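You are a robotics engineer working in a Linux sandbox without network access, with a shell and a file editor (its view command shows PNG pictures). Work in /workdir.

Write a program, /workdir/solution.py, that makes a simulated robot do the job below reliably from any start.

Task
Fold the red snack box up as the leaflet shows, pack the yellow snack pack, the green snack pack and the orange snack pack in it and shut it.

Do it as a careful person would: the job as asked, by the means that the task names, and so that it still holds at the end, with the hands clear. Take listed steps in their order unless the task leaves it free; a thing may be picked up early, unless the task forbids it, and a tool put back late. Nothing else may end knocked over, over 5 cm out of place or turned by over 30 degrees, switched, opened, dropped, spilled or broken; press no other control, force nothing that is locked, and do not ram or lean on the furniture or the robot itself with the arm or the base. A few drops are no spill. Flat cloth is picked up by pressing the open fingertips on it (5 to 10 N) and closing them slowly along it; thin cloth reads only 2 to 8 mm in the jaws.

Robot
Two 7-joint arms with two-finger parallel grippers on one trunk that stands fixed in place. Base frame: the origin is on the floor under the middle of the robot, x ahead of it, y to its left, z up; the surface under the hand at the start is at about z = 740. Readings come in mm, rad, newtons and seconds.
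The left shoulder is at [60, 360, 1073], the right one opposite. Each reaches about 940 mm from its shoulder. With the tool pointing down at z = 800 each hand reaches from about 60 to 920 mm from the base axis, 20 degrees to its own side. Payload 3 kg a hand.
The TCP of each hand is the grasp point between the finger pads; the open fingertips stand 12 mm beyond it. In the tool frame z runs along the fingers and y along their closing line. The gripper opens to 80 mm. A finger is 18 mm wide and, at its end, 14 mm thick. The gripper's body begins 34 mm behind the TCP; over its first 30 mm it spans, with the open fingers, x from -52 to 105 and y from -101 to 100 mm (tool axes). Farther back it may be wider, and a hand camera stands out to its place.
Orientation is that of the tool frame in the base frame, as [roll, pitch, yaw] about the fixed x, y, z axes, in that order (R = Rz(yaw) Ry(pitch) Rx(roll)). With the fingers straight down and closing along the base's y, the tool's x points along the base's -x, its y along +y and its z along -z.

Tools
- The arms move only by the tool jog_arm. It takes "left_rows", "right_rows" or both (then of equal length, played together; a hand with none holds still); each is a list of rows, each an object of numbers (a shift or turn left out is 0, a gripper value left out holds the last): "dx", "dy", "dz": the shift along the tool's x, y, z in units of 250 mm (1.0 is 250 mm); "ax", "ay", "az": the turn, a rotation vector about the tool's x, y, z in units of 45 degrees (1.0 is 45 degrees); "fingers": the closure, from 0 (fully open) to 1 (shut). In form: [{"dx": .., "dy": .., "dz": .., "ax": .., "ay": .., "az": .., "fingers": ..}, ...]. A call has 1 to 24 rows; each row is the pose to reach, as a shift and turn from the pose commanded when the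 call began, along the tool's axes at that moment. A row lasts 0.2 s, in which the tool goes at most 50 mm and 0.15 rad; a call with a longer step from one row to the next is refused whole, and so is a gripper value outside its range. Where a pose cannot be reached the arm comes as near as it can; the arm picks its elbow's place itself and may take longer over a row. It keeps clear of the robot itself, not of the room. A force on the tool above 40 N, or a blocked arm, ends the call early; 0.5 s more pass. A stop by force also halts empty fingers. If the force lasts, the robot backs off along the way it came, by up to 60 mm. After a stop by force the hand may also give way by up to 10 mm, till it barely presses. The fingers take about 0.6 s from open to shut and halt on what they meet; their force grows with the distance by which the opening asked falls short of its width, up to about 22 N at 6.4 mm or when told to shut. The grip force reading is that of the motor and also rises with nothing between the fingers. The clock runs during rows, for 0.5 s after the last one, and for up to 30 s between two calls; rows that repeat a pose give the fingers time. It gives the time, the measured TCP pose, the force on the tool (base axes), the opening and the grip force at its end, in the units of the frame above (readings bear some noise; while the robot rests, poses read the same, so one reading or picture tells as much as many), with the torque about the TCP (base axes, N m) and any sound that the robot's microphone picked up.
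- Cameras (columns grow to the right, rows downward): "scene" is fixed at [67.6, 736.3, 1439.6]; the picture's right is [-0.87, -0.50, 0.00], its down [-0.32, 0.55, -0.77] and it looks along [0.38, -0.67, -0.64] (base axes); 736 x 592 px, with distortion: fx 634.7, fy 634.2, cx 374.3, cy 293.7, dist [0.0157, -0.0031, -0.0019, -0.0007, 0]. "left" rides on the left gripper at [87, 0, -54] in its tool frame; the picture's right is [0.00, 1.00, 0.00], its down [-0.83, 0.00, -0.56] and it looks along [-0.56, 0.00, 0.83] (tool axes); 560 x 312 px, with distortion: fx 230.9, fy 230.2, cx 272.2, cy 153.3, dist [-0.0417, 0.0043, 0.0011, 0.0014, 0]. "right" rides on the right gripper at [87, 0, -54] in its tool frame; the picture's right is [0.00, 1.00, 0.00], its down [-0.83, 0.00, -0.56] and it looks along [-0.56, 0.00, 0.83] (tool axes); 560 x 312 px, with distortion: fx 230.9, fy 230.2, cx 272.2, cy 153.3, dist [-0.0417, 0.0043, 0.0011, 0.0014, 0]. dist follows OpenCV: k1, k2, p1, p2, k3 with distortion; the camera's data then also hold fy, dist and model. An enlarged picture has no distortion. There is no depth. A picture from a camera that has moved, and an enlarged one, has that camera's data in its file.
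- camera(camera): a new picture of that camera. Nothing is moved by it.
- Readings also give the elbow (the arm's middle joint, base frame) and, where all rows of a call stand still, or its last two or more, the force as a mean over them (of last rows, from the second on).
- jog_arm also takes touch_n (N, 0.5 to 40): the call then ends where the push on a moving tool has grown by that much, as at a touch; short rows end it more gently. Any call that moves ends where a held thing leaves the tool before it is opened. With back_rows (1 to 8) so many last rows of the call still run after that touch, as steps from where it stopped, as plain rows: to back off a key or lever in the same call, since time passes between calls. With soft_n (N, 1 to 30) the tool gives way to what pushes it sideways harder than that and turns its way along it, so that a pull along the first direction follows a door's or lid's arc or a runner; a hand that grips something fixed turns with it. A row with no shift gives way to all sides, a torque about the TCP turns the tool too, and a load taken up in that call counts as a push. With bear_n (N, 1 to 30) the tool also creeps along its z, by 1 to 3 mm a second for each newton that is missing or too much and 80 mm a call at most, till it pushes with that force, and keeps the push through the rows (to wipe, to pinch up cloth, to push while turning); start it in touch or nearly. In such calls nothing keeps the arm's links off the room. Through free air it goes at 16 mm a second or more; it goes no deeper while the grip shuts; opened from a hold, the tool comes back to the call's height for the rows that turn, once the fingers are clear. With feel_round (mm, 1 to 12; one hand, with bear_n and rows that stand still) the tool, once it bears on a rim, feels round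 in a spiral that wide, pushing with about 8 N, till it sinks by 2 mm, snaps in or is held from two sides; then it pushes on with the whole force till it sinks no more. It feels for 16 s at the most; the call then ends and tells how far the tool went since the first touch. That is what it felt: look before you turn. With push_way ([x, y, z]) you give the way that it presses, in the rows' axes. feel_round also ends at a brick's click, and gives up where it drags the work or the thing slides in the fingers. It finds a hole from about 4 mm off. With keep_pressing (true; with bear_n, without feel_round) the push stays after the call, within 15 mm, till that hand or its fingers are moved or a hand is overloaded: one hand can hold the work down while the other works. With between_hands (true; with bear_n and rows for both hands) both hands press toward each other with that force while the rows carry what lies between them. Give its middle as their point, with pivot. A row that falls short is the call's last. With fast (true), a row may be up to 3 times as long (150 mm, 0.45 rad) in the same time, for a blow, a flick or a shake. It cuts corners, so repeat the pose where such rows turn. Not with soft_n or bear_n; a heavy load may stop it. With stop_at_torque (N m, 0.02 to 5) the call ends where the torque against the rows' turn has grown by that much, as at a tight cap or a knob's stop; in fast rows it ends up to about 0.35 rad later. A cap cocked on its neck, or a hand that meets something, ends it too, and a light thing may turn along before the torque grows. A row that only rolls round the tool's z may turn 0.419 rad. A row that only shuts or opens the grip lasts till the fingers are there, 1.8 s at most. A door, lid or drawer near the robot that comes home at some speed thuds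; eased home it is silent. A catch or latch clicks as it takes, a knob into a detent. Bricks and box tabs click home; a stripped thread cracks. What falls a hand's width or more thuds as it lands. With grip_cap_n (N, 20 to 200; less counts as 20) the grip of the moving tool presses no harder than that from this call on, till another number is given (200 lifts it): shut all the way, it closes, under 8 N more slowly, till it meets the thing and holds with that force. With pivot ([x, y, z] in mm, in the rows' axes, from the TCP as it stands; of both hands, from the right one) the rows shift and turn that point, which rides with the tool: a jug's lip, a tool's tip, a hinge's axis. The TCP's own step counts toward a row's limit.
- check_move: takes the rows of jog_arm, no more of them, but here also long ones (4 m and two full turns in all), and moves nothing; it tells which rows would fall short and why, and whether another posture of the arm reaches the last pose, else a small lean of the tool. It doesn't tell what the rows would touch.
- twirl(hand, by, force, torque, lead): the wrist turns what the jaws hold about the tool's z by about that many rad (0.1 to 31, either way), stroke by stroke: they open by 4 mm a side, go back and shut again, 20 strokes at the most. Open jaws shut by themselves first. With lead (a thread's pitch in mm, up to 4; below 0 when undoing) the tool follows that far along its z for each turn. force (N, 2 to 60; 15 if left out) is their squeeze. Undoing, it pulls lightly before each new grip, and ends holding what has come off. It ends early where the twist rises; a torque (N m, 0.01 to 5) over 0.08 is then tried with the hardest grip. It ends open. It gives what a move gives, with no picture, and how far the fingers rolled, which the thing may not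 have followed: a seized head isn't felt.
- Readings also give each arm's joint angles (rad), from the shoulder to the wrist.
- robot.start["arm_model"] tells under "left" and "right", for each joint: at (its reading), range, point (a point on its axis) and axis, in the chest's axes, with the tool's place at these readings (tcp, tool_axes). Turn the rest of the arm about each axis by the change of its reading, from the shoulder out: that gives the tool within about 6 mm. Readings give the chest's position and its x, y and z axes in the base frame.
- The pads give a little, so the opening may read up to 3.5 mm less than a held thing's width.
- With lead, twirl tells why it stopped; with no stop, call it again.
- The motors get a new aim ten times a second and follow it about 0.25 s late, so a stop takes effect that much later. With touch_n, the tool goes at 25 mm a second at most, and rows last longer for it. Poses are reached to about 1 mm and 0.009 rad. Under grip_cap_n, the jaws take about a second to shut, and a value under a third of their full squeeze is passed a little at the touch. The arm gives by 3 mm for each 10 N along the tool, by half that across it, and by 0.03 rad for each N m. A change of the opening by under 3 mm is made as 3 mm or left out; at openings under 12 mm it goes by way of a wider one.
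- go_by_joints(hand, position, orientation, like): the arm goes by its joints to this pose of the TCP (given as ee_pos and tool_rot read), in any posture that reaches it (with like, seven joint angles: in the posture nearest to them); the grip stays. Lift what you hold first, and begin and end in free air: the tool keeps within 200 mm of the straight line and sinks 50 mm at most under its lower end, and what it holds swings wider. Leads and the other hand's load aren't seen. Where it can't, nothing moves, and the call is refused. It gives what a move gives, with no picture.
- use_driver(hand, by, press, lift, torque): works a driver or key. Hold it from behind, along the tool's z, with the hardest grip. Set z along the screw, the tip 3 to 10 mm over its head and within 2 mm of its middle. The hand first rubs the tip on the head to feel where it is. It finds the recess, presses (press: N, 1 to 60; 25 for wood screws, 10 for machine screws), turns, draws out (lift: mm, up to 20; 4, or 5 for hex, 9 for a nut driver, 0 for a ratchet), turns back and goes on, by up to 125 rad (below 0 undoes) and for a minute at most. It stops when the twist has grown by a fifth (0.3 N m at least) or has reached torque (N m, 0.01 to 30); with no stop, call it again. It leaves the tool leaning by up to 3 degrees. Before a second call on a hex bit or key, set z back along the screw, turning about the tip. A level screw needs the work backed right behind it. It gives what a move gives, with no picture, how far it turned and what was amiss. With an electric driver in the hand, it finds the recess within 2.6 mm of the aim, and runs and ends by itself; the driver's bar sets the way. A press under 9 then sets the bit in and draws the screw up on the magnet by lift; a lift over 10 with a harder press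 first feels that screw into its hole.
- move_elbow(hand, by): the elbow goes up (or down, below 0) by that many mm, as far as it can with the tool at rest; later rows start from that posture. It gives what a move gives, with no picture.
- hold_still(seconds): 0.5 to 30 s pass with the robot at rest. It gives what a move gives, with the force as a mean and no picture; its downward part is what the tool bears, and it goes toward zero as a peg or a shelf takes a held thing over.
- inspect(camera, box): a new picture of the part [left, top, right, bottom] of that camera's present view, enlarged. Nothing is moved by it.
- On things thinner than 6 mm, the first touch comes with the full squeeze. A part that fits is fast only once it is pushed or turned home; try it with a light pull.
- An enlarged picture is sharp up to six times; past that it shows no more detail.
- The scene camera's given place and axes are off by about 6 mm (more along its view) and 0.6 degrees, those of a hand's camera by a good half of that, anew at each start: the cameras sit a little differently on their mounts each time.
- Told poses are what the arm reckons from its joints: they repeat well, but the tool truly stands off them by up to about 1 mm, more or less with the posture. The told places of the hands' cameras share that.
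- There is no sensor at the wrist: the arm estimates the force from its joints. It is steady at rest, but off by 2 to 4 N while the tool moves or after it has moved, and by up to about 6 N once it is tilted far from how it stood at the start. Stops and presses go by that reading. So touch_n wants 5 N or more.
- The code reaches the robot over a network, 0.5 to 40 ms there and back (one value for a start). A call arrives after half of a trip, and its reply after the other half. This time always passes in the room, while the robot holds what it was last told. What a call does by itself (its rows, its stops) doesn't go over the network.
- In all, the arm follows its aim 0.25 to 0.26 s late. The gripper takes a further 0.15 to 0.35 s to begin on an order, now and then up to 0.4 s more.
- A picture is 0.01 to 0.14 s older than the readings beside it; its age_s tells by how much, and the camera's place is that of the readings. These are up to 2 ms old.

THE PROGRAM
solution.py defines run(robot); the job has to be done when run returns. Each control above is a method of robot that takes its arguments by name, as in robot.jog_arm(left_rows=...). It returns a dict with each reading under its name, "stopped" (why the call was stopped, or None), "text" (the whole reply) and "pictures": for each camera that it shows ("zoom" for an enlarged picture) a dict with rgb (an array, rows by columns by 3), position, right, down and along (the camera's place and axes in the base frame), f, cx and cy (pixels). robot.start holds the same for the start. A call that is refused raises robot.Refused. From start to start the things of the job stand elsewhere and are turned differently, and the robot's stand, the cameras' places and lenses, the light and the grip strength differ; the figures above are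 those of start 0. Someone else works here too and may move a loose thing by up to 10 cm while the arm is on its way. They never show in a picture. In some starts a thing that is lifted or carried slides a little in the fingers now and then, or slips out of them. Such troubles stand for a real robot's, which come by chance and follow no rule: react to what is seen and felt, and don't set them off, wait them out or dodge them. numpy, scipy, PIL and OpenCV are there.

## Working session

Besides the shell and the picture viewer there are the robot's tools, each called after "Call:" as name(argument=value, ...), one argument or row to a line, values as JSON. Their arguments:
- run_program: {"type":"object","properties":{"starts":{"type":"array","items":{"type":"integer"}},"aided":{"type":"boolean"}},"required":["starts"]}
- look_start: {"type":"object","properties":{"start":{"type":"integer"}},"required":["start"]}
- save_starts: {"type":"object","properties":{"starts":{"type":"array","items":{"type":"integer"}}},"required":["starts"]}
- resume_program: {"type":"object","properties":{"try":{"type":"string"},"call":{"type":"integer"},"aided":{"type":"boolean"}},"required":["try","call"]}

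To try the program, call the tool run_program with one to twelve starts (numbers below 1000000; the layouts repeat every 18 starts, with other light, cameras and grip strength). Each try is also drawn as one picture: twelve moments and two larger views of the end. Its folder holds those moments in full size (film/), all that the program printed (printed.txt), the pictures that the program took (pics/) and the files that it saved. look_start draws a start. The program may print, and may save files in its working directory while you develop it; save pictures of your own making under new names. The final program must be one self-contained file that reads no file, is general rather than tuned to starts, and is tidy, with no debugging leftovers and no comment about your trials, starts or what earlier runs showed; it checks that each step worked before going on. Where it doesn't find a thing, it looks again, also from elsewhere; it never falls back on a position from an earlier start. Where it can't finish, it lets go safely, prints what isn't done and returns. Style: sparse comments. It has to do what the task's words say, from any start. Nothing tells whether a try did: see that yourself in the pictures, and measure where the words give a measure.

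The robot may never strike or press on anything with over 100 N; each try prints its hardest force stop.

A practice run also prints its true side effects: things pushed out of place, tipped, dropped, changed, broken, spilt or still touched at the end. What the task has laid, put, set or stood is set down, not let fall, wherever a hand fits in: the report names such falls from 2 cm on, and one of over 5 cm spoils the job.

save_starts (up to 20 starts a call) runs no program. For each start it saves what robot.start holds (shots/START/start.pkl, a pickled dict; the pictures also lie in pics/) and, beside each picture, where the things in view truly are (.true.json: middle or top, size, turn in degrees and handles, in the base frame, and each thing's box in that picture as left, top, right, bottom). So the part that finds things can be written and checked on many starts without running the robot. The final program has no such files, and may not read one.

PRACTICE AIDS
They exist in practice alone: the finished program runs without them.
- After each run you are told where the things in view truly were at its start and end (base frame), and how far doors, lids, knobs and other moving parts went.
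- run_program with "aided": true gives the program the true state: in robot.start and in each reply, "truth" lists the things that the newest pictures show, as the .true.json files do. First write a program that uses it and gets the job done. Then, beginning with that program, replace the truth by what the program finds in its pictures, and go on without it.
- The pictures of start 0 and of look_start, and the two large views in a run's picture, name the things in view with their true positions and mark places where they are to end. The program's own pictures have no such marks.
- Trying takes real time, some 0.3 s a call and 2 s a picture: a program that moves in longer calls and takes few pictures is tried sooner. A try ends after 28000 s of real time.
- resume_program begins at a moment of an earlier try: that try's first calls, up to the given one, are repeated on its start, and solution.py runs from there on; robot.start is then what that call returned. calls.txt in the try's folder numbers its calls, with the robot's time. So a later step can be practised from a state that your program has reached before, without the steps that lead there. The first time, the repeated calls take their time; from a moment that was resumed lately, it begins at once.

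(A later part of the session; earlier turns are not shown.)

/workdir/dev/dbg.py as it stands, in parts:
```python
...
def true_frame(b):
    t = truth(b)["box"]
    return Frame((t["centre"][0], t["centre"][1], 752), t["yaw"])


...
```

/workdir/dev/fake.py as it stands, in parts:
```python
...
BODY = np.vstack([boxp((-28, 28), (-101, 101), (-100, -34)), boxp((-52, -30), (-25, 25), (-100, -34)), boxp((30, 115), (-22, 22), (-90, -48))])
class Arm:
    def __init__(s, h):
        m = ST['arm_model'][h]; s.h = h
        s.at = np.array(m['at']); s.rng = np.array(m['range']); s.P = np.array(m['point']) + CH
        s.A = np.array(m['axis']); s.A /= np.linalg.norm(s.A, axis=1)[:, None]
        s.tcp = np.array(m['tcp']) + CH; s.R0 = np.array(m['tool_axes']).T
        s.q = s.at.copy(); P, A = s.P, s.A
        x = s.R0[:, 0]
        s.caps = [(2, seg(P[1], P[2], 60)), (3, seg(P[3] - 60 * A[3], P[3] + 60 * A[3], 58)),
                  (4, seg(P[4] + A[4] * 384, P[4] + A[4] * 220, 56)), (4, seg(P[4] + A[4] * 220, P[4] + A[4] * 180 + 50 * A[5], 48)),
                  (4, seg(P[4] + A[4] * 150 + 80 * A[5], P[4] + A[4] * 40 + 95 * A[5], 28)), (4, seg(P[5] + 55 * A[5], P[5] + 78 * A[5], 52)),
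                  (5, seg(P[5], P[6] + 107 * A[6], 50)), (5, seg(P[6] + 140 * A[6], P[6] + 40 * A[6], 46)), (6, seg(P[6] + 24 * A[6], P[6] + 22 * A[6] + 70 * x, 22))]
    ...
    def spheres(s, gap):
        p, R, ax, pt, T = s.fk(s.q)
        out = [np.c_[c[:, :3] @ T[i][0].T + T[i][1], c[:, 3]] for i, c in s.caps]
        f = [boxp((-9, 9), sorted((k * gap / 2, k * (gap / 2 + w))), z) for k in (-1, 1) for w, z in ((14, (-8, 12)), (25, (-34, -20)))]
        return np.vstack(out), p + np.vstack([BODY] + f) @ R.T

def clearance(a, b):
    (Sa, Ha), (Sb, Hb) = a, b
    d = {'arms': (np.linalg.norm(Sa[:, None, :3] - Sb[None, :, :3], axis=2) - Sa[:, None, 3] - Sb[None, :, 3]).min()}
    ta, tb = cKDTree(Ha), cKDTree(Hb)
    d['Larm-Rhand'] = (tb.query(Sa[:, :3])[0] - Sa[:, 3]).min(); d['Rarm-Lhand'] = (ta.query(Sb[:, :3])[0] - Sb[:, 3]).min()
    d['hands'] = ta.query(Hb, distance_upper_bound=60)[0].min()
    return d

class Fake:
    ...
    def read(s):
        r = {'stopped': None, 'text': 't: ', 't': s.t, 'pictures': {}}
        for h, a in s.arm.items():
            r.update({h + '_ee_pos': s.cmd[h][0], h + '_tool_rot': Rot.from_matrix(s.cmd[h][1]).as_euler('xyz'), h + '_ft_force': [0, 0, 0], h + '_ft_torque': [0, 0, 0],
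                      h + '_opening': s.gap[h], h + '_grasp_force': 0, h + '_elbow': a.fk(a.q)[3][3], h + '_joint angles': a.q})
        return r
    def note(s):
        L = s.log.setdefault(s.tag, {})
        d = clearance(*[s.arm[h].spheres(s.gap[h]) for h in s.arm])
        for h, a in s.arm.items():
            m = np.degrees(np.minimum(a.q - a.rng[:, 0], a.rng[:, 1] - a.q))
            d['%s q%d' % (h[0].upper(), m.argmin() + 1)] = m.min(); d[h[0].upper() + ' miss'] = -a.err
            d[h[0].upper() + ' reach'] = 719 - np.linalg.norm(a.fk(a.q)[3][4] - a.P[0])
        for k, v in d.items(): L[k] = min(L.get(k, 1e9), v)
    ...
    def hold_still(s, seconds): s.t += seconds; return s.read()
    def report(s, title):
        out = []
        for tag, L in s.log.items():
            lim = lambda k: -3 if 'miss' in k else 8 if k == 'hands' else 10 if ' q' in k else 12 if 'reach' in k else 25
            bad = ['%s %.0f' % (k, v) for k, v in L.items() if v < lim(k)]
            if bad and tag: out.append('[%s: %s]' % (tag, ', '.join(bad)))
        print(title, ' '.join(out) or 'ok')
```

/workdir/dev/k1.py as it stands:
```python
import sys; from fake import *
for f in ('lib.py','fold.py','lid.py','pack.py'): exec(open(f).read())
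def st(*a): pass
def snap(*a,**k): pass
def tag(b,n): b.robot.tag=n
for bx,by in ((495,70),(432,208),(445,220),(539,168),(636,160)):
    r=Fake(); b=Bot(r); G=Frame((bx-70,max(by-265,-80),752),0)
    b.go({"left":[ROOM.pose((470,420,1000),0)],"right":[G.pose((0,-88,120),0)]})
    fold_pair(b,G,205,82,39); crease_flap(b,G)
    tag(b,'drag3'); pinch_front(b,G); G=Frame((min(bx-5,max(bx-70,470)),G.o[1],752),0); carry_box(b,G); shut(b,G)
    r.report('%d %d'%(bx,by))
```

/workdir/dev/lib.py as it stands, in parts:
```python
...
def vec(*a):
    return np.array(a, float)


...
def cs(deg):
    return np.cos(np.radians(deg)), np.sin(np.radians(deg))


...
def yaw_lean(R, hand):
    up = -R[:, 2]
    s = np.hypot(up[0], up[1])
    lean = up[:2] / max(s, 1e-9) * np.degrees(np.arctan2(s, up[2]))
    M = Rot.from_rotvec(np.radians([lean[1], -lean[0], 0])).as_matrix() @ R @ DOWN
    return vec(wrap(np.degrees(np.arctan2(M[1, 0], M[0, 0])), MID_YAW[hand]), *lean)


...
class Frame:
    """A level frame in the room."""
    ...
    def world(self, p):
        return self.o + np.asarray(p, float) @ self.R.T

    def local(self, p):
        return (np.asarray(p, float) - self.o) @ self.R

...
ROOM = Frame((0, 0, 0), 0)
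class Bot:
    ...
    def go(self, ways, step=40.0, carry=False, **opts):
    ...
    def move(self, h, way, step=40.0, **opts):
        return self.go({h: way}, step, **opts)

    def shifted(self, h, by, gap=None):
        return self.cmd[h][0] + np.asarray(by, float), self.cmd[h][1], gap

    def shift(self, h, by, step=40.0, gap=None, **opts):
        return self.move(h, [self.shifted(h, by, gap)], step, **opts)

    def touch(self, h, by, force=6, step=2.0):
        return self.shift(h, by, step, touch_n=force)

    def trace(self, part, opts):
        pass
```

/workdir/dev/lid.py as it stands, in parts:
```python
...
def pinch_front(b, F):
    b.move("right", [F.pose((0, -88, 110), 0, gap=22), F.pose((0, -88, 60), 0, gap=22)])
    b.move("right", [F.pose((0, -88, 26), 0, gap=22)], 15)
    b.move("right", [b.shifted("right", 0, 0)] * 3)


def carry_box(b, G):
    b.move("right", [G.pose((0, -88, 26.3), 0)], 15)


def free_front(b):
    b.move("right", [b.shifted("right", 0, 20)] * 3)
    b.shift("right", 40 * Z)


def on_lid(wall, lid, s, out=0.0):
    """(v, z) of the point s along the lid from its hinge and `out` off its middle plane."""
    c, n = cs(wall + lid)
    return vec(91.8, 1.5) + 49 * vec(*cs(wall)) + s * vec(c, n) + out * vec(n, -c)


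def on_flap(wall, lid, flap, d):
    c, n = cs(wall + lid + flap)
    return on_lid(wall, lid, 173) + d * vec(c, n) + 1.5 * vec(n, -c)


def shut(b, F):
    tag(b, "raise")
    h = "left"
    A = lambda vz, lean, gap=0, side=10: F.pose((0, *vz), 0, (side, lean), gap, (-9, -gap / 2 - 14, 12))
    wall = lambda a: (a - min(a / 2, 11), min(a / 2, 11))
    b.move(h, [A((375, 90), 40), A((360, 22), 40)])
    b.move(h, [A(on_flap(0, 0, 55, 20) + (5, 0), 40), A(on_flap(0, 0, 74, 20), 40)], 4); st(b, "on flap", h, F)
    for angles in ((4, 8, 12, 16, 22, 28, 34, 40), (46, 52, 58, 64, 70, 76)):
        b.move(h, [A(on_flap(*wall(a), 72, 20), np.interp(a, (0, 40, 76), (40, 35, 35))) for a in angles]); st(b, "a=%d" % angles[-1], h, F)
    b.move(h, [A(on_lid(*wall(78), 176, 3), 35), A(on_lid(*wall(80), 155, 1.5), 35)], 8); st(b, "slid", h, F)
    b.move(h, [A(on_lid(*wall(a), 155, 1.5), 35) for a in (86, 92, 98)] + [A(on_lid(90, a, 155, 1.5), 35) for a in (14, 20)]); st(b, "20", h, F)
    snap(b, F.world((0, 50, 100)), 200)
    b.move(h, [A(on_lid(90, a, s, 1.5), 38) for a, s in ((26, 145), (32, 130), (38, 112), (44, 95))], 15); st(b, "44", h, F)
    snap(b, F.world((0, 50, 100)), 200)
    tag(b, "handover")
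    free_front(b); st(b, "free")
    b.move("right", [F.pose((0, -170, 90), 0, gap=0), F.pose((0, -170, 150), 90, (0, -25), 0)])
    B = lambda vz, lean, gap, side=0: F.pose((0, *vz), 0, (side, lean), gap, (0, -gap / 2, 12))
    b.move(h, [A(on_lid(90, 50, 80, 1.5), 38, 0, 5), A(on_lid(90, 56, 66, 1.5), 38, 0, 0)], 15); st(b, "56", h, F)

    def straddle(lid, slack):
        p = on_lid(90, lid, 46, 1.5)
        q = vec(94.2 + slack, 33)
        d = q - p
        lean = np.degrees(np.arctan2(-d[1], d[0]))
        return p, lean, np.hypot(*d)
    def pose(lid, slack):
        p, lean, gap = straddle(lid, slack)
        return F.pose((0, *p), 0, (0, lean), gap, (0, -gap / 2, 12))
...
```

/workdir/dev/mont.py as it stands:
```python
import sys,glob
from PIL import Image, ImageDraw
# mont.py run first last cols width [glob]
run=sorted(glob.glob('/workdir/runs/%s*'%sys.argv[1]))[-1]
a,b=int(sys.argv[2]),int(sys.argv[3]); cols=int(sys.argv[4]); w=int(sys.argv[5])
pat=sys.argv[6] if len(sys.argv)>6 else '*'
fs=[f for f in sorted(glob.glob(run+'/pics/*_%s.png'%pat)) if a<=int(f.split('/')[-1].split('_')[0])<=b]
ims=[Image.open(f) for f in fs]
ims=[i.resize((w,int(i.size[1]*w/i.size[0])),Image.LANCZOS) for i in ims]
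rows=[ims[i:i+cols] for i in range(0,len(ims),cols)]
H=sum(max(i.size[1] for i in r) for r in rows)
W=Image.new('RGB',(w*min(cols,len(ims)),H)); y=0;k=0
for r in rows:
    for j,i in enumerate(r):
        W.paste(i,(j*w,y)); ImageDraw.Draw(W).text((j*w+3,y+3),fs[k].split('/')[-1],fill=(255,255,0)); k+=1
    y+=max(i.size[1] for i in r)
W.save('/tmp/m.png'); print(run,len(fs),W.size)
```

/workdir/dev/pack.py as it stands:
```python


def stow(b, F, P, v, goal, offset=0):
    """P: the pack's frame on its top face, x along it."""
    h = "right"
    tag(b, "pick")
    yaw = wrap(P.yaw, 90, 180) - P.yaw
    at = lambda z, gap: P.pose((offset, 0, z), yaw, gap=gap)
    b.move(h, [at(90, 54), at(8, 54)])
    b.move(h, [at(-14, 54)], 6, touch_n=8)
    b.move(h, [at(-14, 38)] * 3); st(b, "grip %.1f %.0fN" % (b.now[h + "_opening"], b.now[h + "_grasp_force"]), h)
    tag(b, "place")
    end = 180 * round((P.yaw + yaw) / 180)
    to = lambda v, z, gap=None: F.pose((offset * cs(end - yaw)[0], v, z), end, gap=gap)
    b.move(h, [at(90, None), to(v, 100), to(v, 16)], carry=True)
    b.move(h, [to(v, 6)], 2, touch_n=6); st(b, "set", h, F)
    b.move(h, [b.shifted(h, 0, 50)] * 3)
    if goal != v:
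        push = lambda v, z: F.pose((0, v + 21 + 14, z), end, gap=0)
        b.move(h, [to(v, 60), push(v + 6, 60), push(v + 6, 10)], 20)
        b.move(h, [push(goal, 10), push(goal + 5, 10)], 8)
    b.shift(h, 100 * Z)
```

```bash
cd /workdir/dev && python3 - <<'E'
s=open('lid.py').read()
a=s.index("    b.move(h, [A(on_lid(90, a, 155, 1.5), 35) for a") if "    b.move(h, [A(on_lid(90, a, 155, 1.5), 35) for a" in s else None
s=s.replace('''    b.move(h, [A(on_lid(90, a, s, 1.5), 38) for a, s in ((26, 145), (32, 130), (38, 112), (44, 95))], 15); st(b, "44", h, F)
    snap(b, F.world((0, 50, 100)), 200)
    tag(b, "handover")
    free_front(b); st(b, "free")
''','''    b.move(h, [A(on_lid(90, 25, 150, 1.5), 36)], 15); st(b, "25", h, F)
    tag(b, "handover")
    free_front(b); st(b, "free")
''')
s=s.replace('''    B = lambda vz, lean, gap, side=0: F.pose((0, *vz), 0, (side, lean), gap, (0, -gap / 2, 12))
''','''    b.move(h, [A(on_lid(90, a, s, 1.5), 38) for a, s in ((32, 132), (38, 112), (44, 95))], 15); st(b, "44", h, F)
    snap(b, F.world((0, 50, 100)), 200)
''')
s=s.replace("F.pose((0, -170, 90), 0, gap=0), F.pose((0, -170, 150), 90, (0, -25), 0)","F.pose((0, -200, 75), 0, gap=0), F.pose((0, -200, 130), 90, (0, -25), 0)")
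s=s.replace("q = vec(94.2 + slack, 33)","q = vec(94.2 + slack, 40)")
open('lid.py','w').write(s)
E
cat > e9.py <<'E'

def run(robot):
    b = Bot(robot)
    G = Frame((470, -80, 752), 0)
    pinch_front(b, true_frame(b)); carry_box(b, G); st(b, "drag3")
    shut(b, G)
    b.go({"right": [G.pose((0, -188, 150), 90)], "left": [G.pose((20, 450, 200), 0)]})
    b.now.update(robot.hold_still(seconds=5))
    snap(b, G.world((0, 0, 0)), 200); st(b, "end")
E
python3 k1.py; ./build.sh lib.py dbg.py fold.py lid.py pack.py e9.py
```

```text
495 70 [far: Rarm-Lhand 22] [tuck: Rarm-Lhand -9]
432 208 [near: R q7 9] [far: Rarm-Lhand 19] [flap: L q4 10] [tuck: Rarm-Lhand -15]
445 220 [far: Rarm-Lhand 20] [tuck: Rarm-Lhand -15]
539 168 [go far: Rarm-Lhand 24] [far: Rarm-Lhand 24] [flap: Rarm-Lhand 21] [tuck: Rarm-Lhand -9]
636 160 [go far: Rarm-Lhand 13] [far: Rarm-Lhand 22] [go flap: Rarm-Lhand 19] [flap: Rarm-Lhand -4] [tuck: Rarm-Lhand -1]
```

Call:
resume_program(
  try="039_start4",
  call=225,
  aided=true,
)

```text
start 4: the program ran to its end; ended at 490 s after 35 calls; force stops 6, the hardest at 252 N; side effects: none; picture: runs/040_start4/film.png
truly, at the start (base frame, mm): red snack box middle [495.0, 63.0, 753.0], turned 0.0 degrees; yellow snack pack middle [547.0, -252.0, 762.0], turned 86.0 degrees; red snack box inside top [495.0, 65.0, 755.0], turned 0.0 degrees; green snack pack middle [651.0, -264.0, 762.0], turned 78.0 degrees; orange snack pack middle [365.0, -304.0, 762.0], turned 155.0 degrees; red snack box left side middle [384.0, 63.0, 753.0], turned to 0.0 degrees (shut 90.0, open 0.0); order box board middle [495.0, 70.0, 746.0], turned -90.0 degrees; red snack box left back ear middle [384.0, 179.0, 753.0], turned to 0.0 degrees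 (shut 90.0, open 0.0); red snack box left front ear middle [384.0, -54.0, 753.0], turned to -0.0 degrees (shut 90.0, open 0.0); red snack box inner wall middle [495.0, -108.0, 753.0], turned to 0.0 degrees (shut 90.0, open 0.0); red snack box back wall middle [495.0, 180.0, 753.0], turned to -0.0 degrees (shut 90.0, open 0.0); red snack box front wall middle [495.0, -53.0, 753.0], turned to -0.0 degrees (shut 90.0, open 0.0); red snack box wall top middle [495.0, -81.0, 753.0], turned to -0.0 degrees (shut 90.0, open 0.0); red snack box right side middle [606.0, 64.0, 753.0], turned to 0.0 degrees (shut 90.0, open 0.0); red snack box left lid wing middle [394.0, 294.0, 753.0], turned to 0.0 degrees (shut 90.0, open 0.0); red snack box right back ear middle [606.0, 179.0, 753.0], turned to 0.0 degrees (shut 90.0, open 0.0)
truly, at the end (base frame, mm): red snack box middle [468.0, 75.0, 753.0], turned -1.0 degrees; yellow snack pack middle [470.0, 14.0, 765.0], turned -1.0 degrees; red snack box inside top [468.0, 77.0, 755.0], turned -1.0 degrees; green snack pack middle [470.0, 56.0, 765.0], turned -1.0 degrees; orange snack pack middle [470.0, 98.0, 765.0], turned 179.0 degrees; red snack box lid flap middle [471.0, 299.0, 926.0], turned to 55.0 degrees (shut 90.0, open 0.0); red snack box lid middle [471.0, 261.0, 834.0], turned to 49.9 degrees (shut 90.0, open 0.0); red snack box right lid wing middle [551.0, 246.0, 847.0], turned to 93.9 degrees (shut 90.0, open 0.0); red snack box left lid wing middle [389.0, 248.0, 847.0], turned to 91.9 degrees (shut 90.0, open 0.0); red snack box back wall middle [470.0, 191.0, 757.0], turned to 8.2 degrees (shut 90.0, open 0.0); red snack box right back ear middle [529.0, 163.0, 778.0], turned to 89.0 degrees (shut 90.0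, open 0.0); red snack box wall top middle [467.0, -13.0, 803.0], turned to 87.7 degrees (shut 90.0, open 0.0); red snack box left back ear middle [410.0, 165.0, 778.0], turned to 89.2 degrees (shut 90.0, open 0.0); red snack box front wall middle [467.0, -17.0, 778.0], turned to 89.4 degrees (shut 90.0, open 0.0); red snack box inner wall middle [467.0, -10.0, 779.0], turned to 91.5 degrees (shut 90.0, open 0.0); red snack box left front ear middle [410.0, -12.0, 778.0], turned to 89.6 degrees (shut 90.0, open 0.0)
truly, parts that move: red snack box left side turns from 90 (shut) to 0 (open) degrees: 0 at the start, 0 to 90.1 on the way, 89.1 at the end; red snack box left back ear turns from 90 (shut) to 0 (open) degrees: 0 at the start, 0 to 144.6 on the way, 89.2 at the end; red snack box left front ear turns from 90 (shut) to 0 (open) degrees: -0 at the start, -0 to 89.6 on the way, 89.6 at the end; red snack box inner wall turns from 90 (shut) to 0 (open) degrees: 0 at the start, 0 to 92.1 on the way, 91.5 at the end; red snack box back wall turns from 90 (shut) to 0 (open) degrees: -0 at the start, -0.1 to 27.4 on the way, 8.2 at the end; red snack box front wall turns from 90 (shut) to 0 (open) degrees: -0 at the start, -0 to 89.6 on the way, 89.4 at the end; red snack box wall top turns from 90 (shut) to 0 (open) degrees: -0 at the start, -0 to 93.1 on the way, 87.7 at the end; red snack box right side turns from 90 (shut) to 0 (open) degrees: 0 at the start, 0 to 89.9 on the way, 89.1 at the end
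 135. -364. 1391.]
   ! t=463.3 stopped in row 3 (left hand): the force on the tool passed its limit at 55 N (the readings are from after the stop); the commanded pose is now the measured one
44 t=463 [ -6.7  36.3 179.9] F[-1.1 -0.2  1.4] box 468,-79,753 y1 t0 nS=90 nFE=90 nBE=111 fBE=110 FW=89 WT=92 IW=87 LID=90 nW=100 fW=102 FL=92
   ! t=465.4 stopped in row 8 (left hand): the force on the tool passed its limit at 62 N (the readings are from after the stop); the commanded pose is now the measured one
56 t=465 [ -7.6  40.4 102.3] F[-2.3 -2.   6.7] box 465,2,753 y1 t0 nS=89 fS=89 nFE=90 nBE=145 FW=89 WT=92 IW=89 LID=129 nW=139 fW=139 FL=72
   ! t=466.6 stopped in row 4 (left hand): the force on the tool passed its limit at 53 N (the readings are from after the stop); the commanded pose is now the measured one
straddle 60 t=467 [ -4.   45.7 106.8] F[-0.6  0.5  1.3] box 468,33,753 y2 t0 nS=89 fS=89 nFE=90 FW=89 WT=91 IW=90 LID=127 nW=142 fW=142 FL=70
   ! t=468.7 stopped in row 8 (left hand): the force on the tool passed its limit at 44 N (the readings are from after the stop); the commanded pose is now the measured one
straddle 66 t=469 [-1.  52.6 97.9] F[ 0.2 -0.4  3.2] box 469,57,753 y-1 t0 nS=89 fS=89 nFE=90 FW=89 WT=90 IW=90 LID=128 nW=145 fW=145 FL=73
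flap in t=473 [  0.3 -80.9  97.1] F[-0.8 -0.7 -0.9] box 468,57,753 y-1 t0 nS=89 fS=89 nFE=90 FW=89 WT=90 IW=91 LID=127 nW=146 fW=147 FL=64
   ! t=473.8 stopped in row 3 (left hand): the force on the tool passed its limit at 53 N (the readings are from after the stop); the commanded pose is now the measured one
tucked t=474 [  1.1 -81.3  91.8] F[-0.2 -0.4 -0.7] box 469,66,753 y-1 t0 nS=89 fS=89 nFE=90 FW=89 WT=90 IW=91 LID=126 nW=147 fW=147 FL=78
off t=476 [ -1.3 -58.8 101.9] F[-1.3 -0.7 -0.6] box 469,66,753 y-1 t0 nS=89 fS=89 nFE=90 FW=89 WT=89 IW=92 LID=126 nW=147 fW=147 FL=65
88 t=478 [ -1.1 -66.4  53.9] F[ 0.2 -0.9  0.5] box 469,66,753 y-1 t0 nS=89 fS=89 nFE=90 FW=89 WT=89 IW=92 LID=126 nW=148 fW=148 FL=65
home t=480 [ -1.5 -67.1  42.2] F[-1.   1.5  1.2] box 469,66,753 y-1 t0 nS=89 fS=89 nFE=90 FW=90 WT=88 IW=92 LID=126 nW=148 fW=148 FL=65
   elbow t=482 left swing -12 at [  73.  287. 1391.]
left off t=482 box 468,75,753 y-1 t0 fS=89 nFE=90 nBE=90 fBE=89 FW=89 WT=88 IW=92 LID=74 nW=92 fW=94 FL=59
right off t=483 box 468,75,753 y-1 t0 fS=89 nFE=90 nBE=89 fBE=89 FW=89 WT=88 IW=92 LID=73 nW=92 fW=94 FL=59
end t=490 box 468,75,753 y-1 t0 nFE=90 nBE=89 fBE=89 FW=89 WT=88 IW=92 BW=8 LID=50 nW=92 fW=94 FL=55
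```

```bash
cd /workdir && head -22 runs/040_start4/printed.txt; python3 dev/mont.py 040_start4 0 400 3 420 zoom; ls runs/040_start4/pics | tail -12
```

```text
   elbow t=439 left swing -20 at [  44.  249. 1380.]
   elbow t=441 right swing -21 at [ 149. -190. 1337.]
drag3 t=443 box 469,-80,754 y0 t0 nS=90 fS=90 nFE=90 nBE=89 fBE=89 FW=90 WT=93 IW=87 FL=58
   elbow t=446 left swing 15 at [ 238.  469. 1324.]
   ! t=445.5 stopped in row 8 (left hand): the force on the tool passed its limit at 252 N (the readings are from after the stop); the commanded pose is now the measured one
on flap t=448 [ -6.6 339.7  19.7] F[-6.1 10.3 20.7] box 469,-80,754 y0 t0 nS=90 fS=90 nFE=90 fBE=89 FW=90 WT=93 IW=87 nW=92 fW=94 FL=64
a=40 t=451 [ -8.7 274.4 150.4] F[ 0.2 -0.3 -1.3] box 469,-80,754 y1 t0 nS=90 fS=90 nFE=90 fBE=89 FW=90 WT=93 IW=87 LID=15 nW=92 fW=94 FL=76
   elbow t=452 left swing -6 at [ 108.  306. 1392.]
a=76 t=452 [ -8.2 151.8 222.9] F[-0.8  1.4  1.7] box 468,-80,754 y1 t0 nS=90 fS=90 nFE=90 fBE=89 FW=90 WT=93 IW=87 LID=16 nW=92 fW=94 FL=75
slid t=454 [ -8.1 151.1 196.9] F[0.  1.3 3.9] box 469,-80,754 y0 t0 nS=90 fS=90 nFE=90 fBE=89 FW=90 WT=93 IW=87 LID=65 nW=92 fW=94 FL=83
20 t=455 [ -8.4  53.7 194.4] F[-0.2  2.2  3.9] box 468,-80,753 y1 t0 nS=90 fS=90 nFE=90 fBE=104 FW=90 WT=93 IW=87 LID=84 nW=92 fW=94 FL=76
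   elbow t=456 left swing 14 at [ 216.  346. 1359.]
25 t=456 [ -8.4  43.6 185.1] F[-1.1  0.3  3.7] box 468,-80,754 y1 t0 nS=90 fS=90 nFE=90 fBE=104 FW=90 WT=93 IW=87 LID=84 nW=92 fW=94 FL=101
free t=458 box 468,-80,753 y1 t0 nS=90 fS=90 nFE=90 nBE=96 FW=89 WT=92 IW=87 LID=84 nW=92 fW=94 FL=100
   elbow t=462 right swing 0 at [ 135. -364. 1391.]
   ! t=463.3 stopped in row 3 (left hand): the force on the tool passed its limit at 55 N (the readings are from after the stop); the commanded pose is now the measured one
44 t=463 [ -6.7  36.3 179.9] F[-1.1 -0.2  1.4] box 468,-79,753 y1 t0 nS=90 nFE=90 nBE=111 fBE=110 FW=89 WT=92 IW=87 LID=90 nW=100 fW=102 FL=92
   ! t=465.4 stopped in row 8 (left hand): the force on the tool passed its limit at 62 N (the readings are from after the stop); the commanded pose is now the measured one
56 t=465 [ -7.6  40.4 102.3] F[-2.3 -2.   6.7] box 465,2,753 y1 t0 nS=89 fS=89 nFE=90 nBE=145 FW=89 WT=92 IW=89 LID=129 nW=139 fW=139 FL=72
   ! t=466.6 stopped in row 4 (left hand): the force on the tool passed its limit at 53 N (the readings are from after the stop); the commanded pose is now the measured one
straddle 60 t=467 [ -4.   45.7 106.8] F[-0.6  0.5  1.3] box 468,33,753 y2 t0 nS=89 fS=89 nFE=90 FW=89 WT=91 IW=90 LID=127 nW=142 fW=142 FL=70
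   ! t=468.7 stopped in row 8 (left hand): the force on the tool passed its limit at 44 N (the readings are from after the stop); the commanded pose is now the measured one
/workdir/runs/040_start4 7 (1260, 1008)
289_zoom.json
289_zoom.png
295_zoom.json
295_zoom.png
299_zoom.json
299_zoom.png
302_zoom.json
302_zoom.png
305_zoom.json
305_zoom.png
313_zoom.json
313_zoom.png
```

View /tmp/m.png

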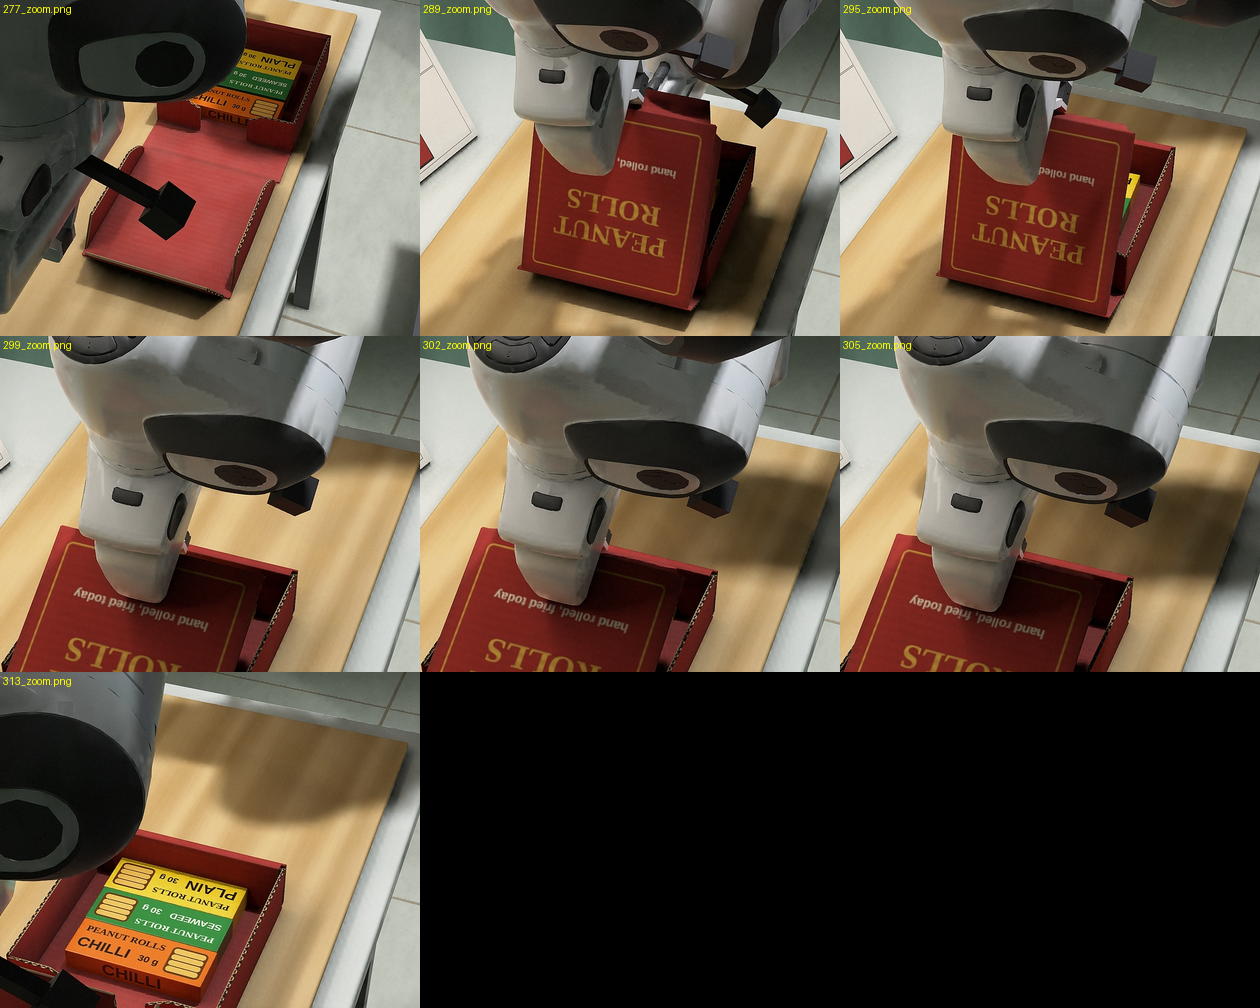

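```bash
cd /workdir/dev
python3 - <<'E'
s=open('fake.py').read()
s=s.replace("""        d = clearance(*[s.arm[h].spheres(s.gap[h]) for h in s.arm])
""","""        S = [s.arm[h].spheres(s.gap[h]) for h in s.arm]
        d = clearance(*S)
        for h, x in zip('LR', S): d[h + ' floor'] = min(x[1][:len(BODY), 2].min(), (x[0][:, 2] - x[0][:, 3]).min()) - 752
""")
s=s.replace("8 if k == 'hands'","8 if k == 'hands' or 'floor' in k")
open('fake.py','w').write(s)
s=open('lid.py').read()
a=s.index("def shut(")
s=s[:a]+'''def lid_finger(F, vz, lean, gap=0):
    return F.pose((0, *vz), 0, (0, lean), gap, (0, -gap / 2 - 14, 12))


def bend(a):
    """The back wall's and the lid's angles when the lid is pushed up to a."""
    wall = min(90, a - min(a / 2, 11))
    return wall, a - wall


def lift_lid(b, F):
    tag(b, "lift")
    h = "left"
    A = lambda vz, lean: lid_finger(F, vz, lean)
    b.move(h, [A((365, 100), 20), A((350, 24), 20)], 25)
    b.move(h, [A(on_flap(0, 0, 55, 23) + (6, 0), 20), A(on_flap(0, 0, 73, 23), 20)], 4); st(b, "on flap", h, F)
    b.move(h, [A(on_flap(*bend(a), 71, 23), np.interp(a, (0, 12), (20, 35))) for a in (2, 4, 8, 12, 16, 22, 28, 34, 40, 46, 52, 58, 64, 68)]); st(b, "68", h, F)
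    b.move(h, [A(on_lid(*bend(66), 215), 35), A(on_lid(*bend(45), 215), 35), A(on_lid(*bend(14), 215), 35)], 20); st(b, "dropped")
    snap(b, F.world((0, 150, 60)), 220)
    under = lambda a: A(on_lid(*bend(a), 173, 1.5) - 13 * vec(*cs(max(a, 55))), 35)
    b.move(h, [under(a) for a in range(14, 62, 4)], 15); st(b, "58", h, F)
    b.move(h, [A(on_lid(*bend(a), np.interp(a, (60, 90), (160, 150)), 1.5), 35) for a in range(62, 104, 5)]); st(b, "102", h, F)
    snap(b, F.world((0, 150, 60)), 220)


def shut(b, F):
    tag(b, "raise")
    h = "left"
    A = lambda vz, lean: lid_finger(F, vz, lean)
    b.move(h, [A(on_lid(90, a, 150, 1.5), 35) for a in (16, 20, 25)], 15); st(b, "25", h, F)
    tag(b, "handover")
    free_front(b); st(b, "free")
    b.move("right", [F.pose((0, -200, 75), 0, gap=0), F.pose((0, -200, 130), 90, (0, -25), 0)])
    b.move(h, [A(on_lid(90, a, s, 1.5), 38) for a, s in ((32, 132), (38, 112), (44, 95))], 15); st(b, "44", h, F)
    snap(b, F.world((0, 50, 100)), 200)
    b.move(h, [A(on_lid(90, 50, 80, 1.5), 38), A(on_lid(90, 56, 66, 1.5), 38)], 15); st(b, "56", h, F)

    def pose(lid, slack):
        p = on_lid(90, lid, 46, 1.5)
        d = vec(93.3 + slack, 40) - p
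        gap = np.hypot(*d)
        return F.pose((0, *p), 0, (0, np.degrees(np.arctan2(-d[1], d[0]))), gap, (0, -gap / 2, 12))
    b.move(h, [pose(60, 10)], 8); st(b, "straddle 60", h, F)
    b.move(h, [pose(66, 1)], 4); st(b, "straddle 66", h, F)
    snap(b, F.world((0, 0, 60)), 180)
    tag(b, "tuck")
    C = lambda vz: F.pose((0, *vz), 90, (0, -25), 0, (-9, 0, 12))
    b.move("right", [C(on_flap(90, 66, 55, 19) + (-10, 30)), C(on_flap(90, 66, 55, 19) + (-3, 5))], 20)
    b.move("right", [C(on_flap(90, 66, a, 19)) for a in np.linspace(58, 100, 8)]); st(b, "flap in", "right", F)
    snap(b, F.world((0, 0, 60)), 180)
    steps = np.linspace(68, 80, 7)
    b.go({"right": [C(on_flap(90, a, 100, 19)) for a in steps], "left": [pose(a, 1) for a in steps]}); st(b, "tucked", "right", F)
    tag(b, "off")
    b.move("right", [C(on_flap(90, 80, 100, 19) + (-14, 3)), C((-100, 105)), C((-55, 105))], 15); st(b, "off", "right", F)
    snap(b, F.world((0, 0, 60)), 180)
    D = lambda vz: F.pose((0, *vz), 90, (0, -25), 0, (9, 0, 12))
    b.move("right", [D(on_lid(90, a, 160, 1.5)) for a in np.linspace(77, 88, 8)]); st(b, "88", "right", F)
    b.touch("right", -12 * Z, 10); st(b, "home", "right", F)
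    tag(b, "leave")
    b.move(h, [b.shifted(h, F.R @ vec(0, 20, 15)), b.shifted(h, F.R @ vec(0, 120, 130))]); st(b, "left off")
    b.shift("right", 100 * Z); st(b, "right off")
'''
open('lid.py','w').write(s)
E
sed -i 's/carry_box(b,G); shut(b,G)/carry_box(b,G); lift_lid(b,G); shut(b,G)/' k1.py
cat > k2.py <<'E'
import sys; from fake import *
for f in ('lib.py','fold.py','lid.py','pack.py'): exec(open(f).read())
def st(b,t,*a):
    r=b.robot; S=[r.arm[h].spheres(r.gap[h]) for h in r.arm]
    d,j=cKDTree(S[0][1]).query(S[1][0][:,:3]); d=d-S[1][0][:,3]; k=d.argmin()
    print(t,{k:round(v) for k,v in clearance(*S).items() if v<60}, k, G.local(S[1][0][k,:3]), G.local(S[0][1][j[k]]), yaw_lean(b.cmd['left'][1],'left'), r.gap['left'])
def snap(*a,**k): pass
def tag(b,n): b.robot.tag=n
r=Fake(); b=Bot(r); G=Frame((470,-80,752),0)
b.go({"left":[ROOM.pose((470,420,1000),0)],"right":[G.pose((0,-88,120),0)]})
pinch_front(b,G); lift_lid(b,G); shut(b,G); r.report('')
E
python3 k2.py | tail -12
```

```text
44 {} 53 [  43.4 -202.9  210.8] [ 27.9 -13.3 209.7] [ 0. -0. 38.] 0.0
56 {} 84 [  -0.  -188.2  104.6] [  5.6  -2.3 178.5] [ 0. -0. 38.] 0.0
straddle 60 {} 84 [  -0.  -188.2  104.6] [  5.5  20.9 152.7] [ 0.  -0.  34.5] 61.40060811932685
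straddle 66 {} 84 [  -0.  -188.2  104.6] [  5.6  15.7 150.8] [ 0.  -0.  34.9] 53.511673582141825
flap in {'Rarm-Lhand': 34} 53 [ 19.3 -63.2 172.1] [ 16.8  15.7 150.8] [ 0.  -0.  34.9] 53.511673582141825
tucked {'Rarm-Lhand': 17, 'hands': 57} 53 [ 21.5 -69.6 128. ] [ 16.8  -4.8 131.5] [ 0.  -0.  22.8] 51.562767630398255
off {'Rarm-Lhand': 5, 'hands': 41} 53 [ 16.2 -44.4 174.2] [ 16.8   3.7 151.8] [ 0.  -0.  22.8] 51.562767630398255
88 {'Rarm-Lhand': -14, 'hands': 28} 53 [ 17.1 -38.5 131.8] [ 16.8  -4.8 131.5] [ 0.  -0.  22.8] 51.562767630398255
home {'Rarm-Lhand': -14, 'hands': 30} 53 [ 17.6 -38.3 125.5] [ 16.8  -4.8 131.5] [ 0.  -0.  22.8] 51.562767630398255
left off {} 61 [  2.2 -28.1 257.6] [  5.5 115.3 261.6] [ 0.  -0.  22.8] 51.562767630398255
right off {} 54 [ 12.7 -26.2 271.7] [ 16.7 115.3 261.6] [ 0.  -0.  22.8] 51.562767630398255
 [lift: R floor -181] [raise: R floor -181] [handover: R floor -181] [tuck: Rarm-Lhand 17, R floor -135] [off: Rarm-Lhand -14, R floor -137] [leave: Rarm-Lhand 9, R floor -137]
```

```bash
cd /workdir/dev && python3 -c "
from fake import *
np.set_printoptions(precision=1,suppress=True)
for h in ('right',):
  a=Arm(h)
  print((a.P-a.tcp)@a.R0); print(a.A@a.R0); print(np.degrees(a.rng).T, np.degrees(a.at))
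  for i,c in a.caps: print(i,len(c),((c[[0,-1],:3]-a.tcp)@a.R0).ravel(),c[0,3])
"
```

```text
[[ 394.1   -3.9  -85.3]
 [ 394.1   -3.9  -85.3]
 [ 501.5    0.6 -382.5]
 [ 423.9    1.8 -410.5]
 [  88.     0.8 -207. ]
 [  88.     0.8 -207. ]
 [  -0.     0.  -100. ]]
[[-0.   0.  -1. ]
 [-0.   1.   0. ]
 [ 0.3  0.  -0.9]
 [ 0.   1.   0. ]
 [-0.7 -0.   0.7]
 [-0.   1.   0. ]
 [ 0.  -0.   1. ]]
[[-164.  -99. -164.    6. -164.  -33. -209.]
 [ 164.   99.  164.  174.  164.  179.  119.]] [ -2.4 -19.9   3.1 153.2   1.4  46.7  -0.5]
2 26 [ 394.1   -3.9  -85.3  501.5    0.6 -382.5] 60.0
3 10 [ 423.4  -58.2 -411.6  424.4   61.8 -409.4] 58.0
4 13 [-191.3   -1.7   56.5  -72.1   -0.6  -56.1] 56.0
4 5 [-72.1  -0.6 -56.1 -43.4  49.7 -83.5] 48.0
4 9 [ -21.9   79.9 -104.1   58.    95.6 -179.6] 28.0
4 2 [  87.5   55.8 -207.    87.3   78.8 -207. ] 52.0
5 19 [  88.     0.8 -207.    -0.    -0.     7. ] 50.0
5 8 [ -0.  -0.  40.  -0.  -0. -60.] 46.0
6 5 [ -0.  -0. -76.  70.  -0. -78.] 22.0
```

```bash
cd /workdir/dev && python3 - <<'E'
s=open('fake.py').read()
s=s.replace("        x = s.R0[:, 0]\n","        x = s.R0[:, 0]; A = A * np.array([1, 1, 1, 1, 1, 1, 1] if h == 'left' else [-1, 1, -1, 1, -1, 1, -1])[:, None]\n")
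open('fake.py','w').write(s)
E
python3 k2.py | tail -12; python3 k1.py
```

```text
44 {} 64 [ -31.5 -189.8  376.4] [-28.1   0.2 227. ] [ 0. -0. 38.] 0.0
56 {} 64 [ -31.5 -189.8  376.4] [-28.   24.8 213.1] [ 0. -0. 38.] 0.0
straddle 60 {} 64 [ -31.5 -189.8  376.4] [-28.1  58.3 207. ] [ 0.  -0.  34.5] 61.40060811932685
straddle 66 {} 64 [ -31.5 -189.8  376.4] [-28.   53.5 204.9] [ 0.  -0.  34.9] 53.511673582141825
flap in {} 79 [  -0.  -144.7  236.8] [  5.6  15.7 150.8] [ 0.  -0.  34.9] 53.511673582141825
tucked {'hands': 57} 64 [-20.6 -75.8 305.1] [-16.8  20.8 192.3] [ 0.  -0.  22.8] 51.562767630398255
off {'hands': 41} 79 [  -0.  -127.4  239. ] [  5.6  16.5 182.2] [ 0.  -0.  22.8] 51.562767630398255
88 {'hands': 28} 64 [-26.9 -48.7 308.3] [-28.   20.8 192.3] [ 0.  -0.  22.8] 51.562767630398255
home {'hands': 30} 64 [-24.3 -48.1 302.5] [-28.   20.8 192.3] [ 0.  -0.  22.8] 51.562767630398255
left off {} 64 [-24.3 -48.1 302.5] [-28.1 115.3 261.6] [ 0.  -0.  22.8] 51.562767630398255
right off {} 64 [-63.3 -62.6 395.9] [-28.1 136.6 312.3] [ 0.  -0.  22.8] 51.562767630398255
 [handover: Rarm-Lhand 24]
495 70 [handover: Rarm-Lhand 23]
432 208 [near: R q7 9] [flap: L q4 10] [handover: Rarm-Lhand 23]
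445 220 [handover: Rarm-Lhand 23]
539 168 [handover: Rarm-Lhand 23]
636 160 [handover: Rarm-Lhand 23]
```

```bash
cd /workdir/dev && sed -i 's/^    shut(b, G)/    lift_lid(b, G); shut(b, G)/' e9.py && python3 - <<'E'
s=open('dbg.py').read()
s=s.replace('''    def trace''','''    def trace''')
s+='''

_go = Bot.go
def _go_strict(self, ways, step=40.0, carry=False, **opts):
    r = _go(self, ways, step, carry, **opts)
    if r and "touch_n" not in opts and "held thing left" not in r:
        st(self, "ABORT"); snap(self); raise SystemExit
    return r
Bot.go = _go_strict
_run_guard = True
'''
open('dbg.py','w').write(s)
E
cat > main.py <<'E'

_inner = run
def run(robot):
    try: _inner(robot)
    except SystemExit: print("aborted")
E
./build.sh lib.py dbg.py fold.py lid.py pack.py e9.py main.py
```

```text
(no output)
```

Call:
resume_program(
  try="039_start4",
  call=225,
  aided=true,
)

```text
start 4: the program ran to its end; ended at 464 s after 15 calls; force stops 0; side effects: order front is still touched; order inner is still touched; order lid is still touched; order flap is still touched; picture: runs/041_start4/film.png
truly, at the start (base frame, mm): red snack box middle [495.0, 63.0, 753.0], turned 0.0 degrees; yellow snack pack middle [547.0, -252.0, 762.0], turned 86.0 degrees; red snack box inside top [495.0, 65.0, 755.0], turned 0.0 degrees; green snack pack middle [651.0, -264.0, 762.0], turned 78.0 degrees; orange snack pack middle [365.0, -304.0, 762.0], turned 155.0 degrees; red snack box left side middle [384.0, 63.0, 753.0], turned to 0.0 degrees (shut 90.0, open 0.0); order box board middle [495.0, 70.0, 746.0], turned -90.0 degrees; red snack box left back ear middle [384.0, 179.0, 753.0], turned to 0.0 degrees (shut 90.0, open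 0.0); red snack box left front ear middle [384.0, -54.0, 753.0], turned to -0.0 degrees (shut 90.0, open 0.0); red snack box inner wall middle [495.0, -108.0, 753.0], turned to 0.0 degrees (shut 90.0, open 0.0); red snack box back wall middle [495.0, 180.0, 753.0], turned to -0.0 degrees (shut 90.0, open 0.0); red snack box front wall middle [495.0, -53.0, 753.0], turned to -0.0 degrees (shut 90.0, open 0.0); red snack box wall top middle [495.0, -81.0, 753.0], turned to -0.0 degrees (shut 90.0, open 0.0); red snack box right side middle [606.0, 64.0, 753.0], turned to 0.0 degrees (shut 90.0, open 0.0); red snack box left lid wing middle [394.0, 294.0, 753.0], turned to 0.0 degrees (shut 90.0, open 0.0); red snack box right back ear middle [606.0, 179.0, 753.0], turned to 0.0 degrees (shut 90.0, open 0.0)
truly, at the end (base frame, mm): red snack box middle [468.0, -81.0, 753.0], turned 0.0 degrees; yellow snack pack middle [471.0, -135.0, 765.0], turned 1.0 degrees; red snack box inside top [468.0, -79.0, 755.0], turned 0.0 degrees; green snack pack middle [469.0, -93.0, 765.0], turned 1.0 degrees; orange snack pack middle [468.0, -51.0, 765.0], turned -179.0 degrees; red snack box front wall middle [469.0, -172.0, 778.0], turned to 89.8 degrees (shut 90.0, open 0.0); red snack box inner wall middle [469.0, -166.0, 778.0], turned to 87.3 degrees (shut 90.0, open 0.0); red snack box wall top middle [469.0, -169.0, 802.0], turned to 93.3 degrees (shut 90.0, open 0.0); red snack box lid flap middle [468.0, -43.0, 929.0], turned to 64.6 degrees (shut 90.0, open 0.0); red snack box left front ear middle [412.0, -169.0, 778.0], turned to 89.6 degrees (shut 90.0, open 0.0); red snack box lid middle [468.0, 16.0, 852.0], turned to 90.9 degrees (shut 90.0, open 0.0); red snack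 box right side middle [555.0, -80.0, 778.0], turned to 89.9 degrees (shut 90.0, open 0.0); red snack box left side middle [382.0, -81.0, 778.0], turned to 89.9 degrees (shut 90.0, open 0.0); red snack box right lid wing middle [545.0, -2.0, 847.0], turned to 103.4 degrees (shut 90.0, open 0.0); red snack box left lid wing middle [390.0, -3.0, 847.0], turned to 102.4 degrees (shut 90.0, open 0.0); red snack box right back ear middle [533.0, -10.0, 778.0], turned to 130.1 degrees (shut 90.0, open 0.0)
truly, parts that move: red snack box left side turns from 90 (shut) to 0 (open) degrees: 0 at the start, 0 to 89.9 on the way, 89.9 at the end; red snack box left back ear turns from 90 (shut) to 0 (open) degrees: 0 at the start, 0 to 131.4 on the way, 131.4 at the end; red snack box left front ear turns from 90 (shut) to 0 (open) degrees: -0 at the start, -0 to 89.6 on the way, 89.6 at the end; red snack box inner wall turns from 90 (shut) to 0 (open) degrees: 0 at the start, 0 to 87.3 on the way, 87.3 at the end; red snack box back wall turns from 90 (shut) to 0 (open) degrees: -0 at the start, -0 to -0 on the way, 0 at the end; red snack box front wall turns from 90 (shut) to 0 (open) degrees: -0 at the start, -0 to 90.5 on the way, 89.8 at the end; red snack box wall top turns from 90 (shut) to 0 (open) degrees: -0 at the start, -0 to 93.3 on the way, 93.3 at the end; red snack box right side turns from 90 (shut) to 0 (open) degrees: 0 at the start, 0 to 89.9 on the way, 89.9 at the end
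   elbow t=439 left swing -20 at [  44.  249. 1380.]
   elbow t=440 right swing -20 at [ 150. -192. 1338.]
drag3 t=443 box 469,-80,754 y0 t0 nS=90 fS=90 nBE=89 fBE=89 FW=90 WT=93 IW=87 nW=92 FL=58
   elbow t=446 left swing 13 at [ 240.  429. 1337.]
on flap t=448 [  0.8 336.   18.3] F[-0.3 -0.2 -0.6] box 469,-81,754 y0 t0 nS=90 fS=90 nBE=89 fBE=89 FW=90 WT=93 IW=87 nW=92 fW=94 FL=69
68 t=451 [  0.  178.4 211. ] F[-0.6  0.9  0. ] box 468,-80,753 y0 t0 nS=90 fS=90 nBE=89 fBE=89 FW=90 WT=93 IW=87 LID=15 nW=92 fW=94 FL=75
dropped t=455 box 469,-80,754 y0 t0 nS=90 fS=90 nBE=89 fBE=89 FW=90 WT=93 IW=87 LID=-3 nW=92 fW=94 FL=58
58 t=460 [  1.  223.7 165.7] F[-1.5  3.9  3.7] box 469,-83,753 y0 t0 nS=90 fS=90 nBE=89 fBE=89 FW=90 WT=93 IW=87 LID=42 nW=92 fW=94 FL=90
102 t=462 [ -0.5  73.4 190. ] F[-2.5  1.   2.1] box 468,-80,754 y0 t0 nS=90 fS=90 nBE=90 fBE=97 FW=90 WT=93 IW=87 LID=87 nW=92 fW=94 FL=65
   ! t=463.5 left hand out of reach, approached as far as the arm can: row 3 (row 3: the arm would meet the other arm; short by 8.0 mm and 0.0 rad)
ABORT t=464 box 468,-81,753 y0 t0 nS=90 fS=90 nBE=131 fBE=130 FW=90 WT=93 IW=87 LID=91 nW=102 fW=103 FL=65
aborted
```

```bash
cd /workdir && python3 dev/mont.py 041_start4 280 400 3 420; ls runs/041_start4/film
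```

```text
/workdir/runs/041_start4 4 (1260, 674)
00_438s.png
01_438s.png
02_455s.png
03_455s.png
04_455s.png
05_455s.png
06_464s.png
07_464s.png
08_464s.png
09_464s.png
10_464s.png
11_464s.png
```

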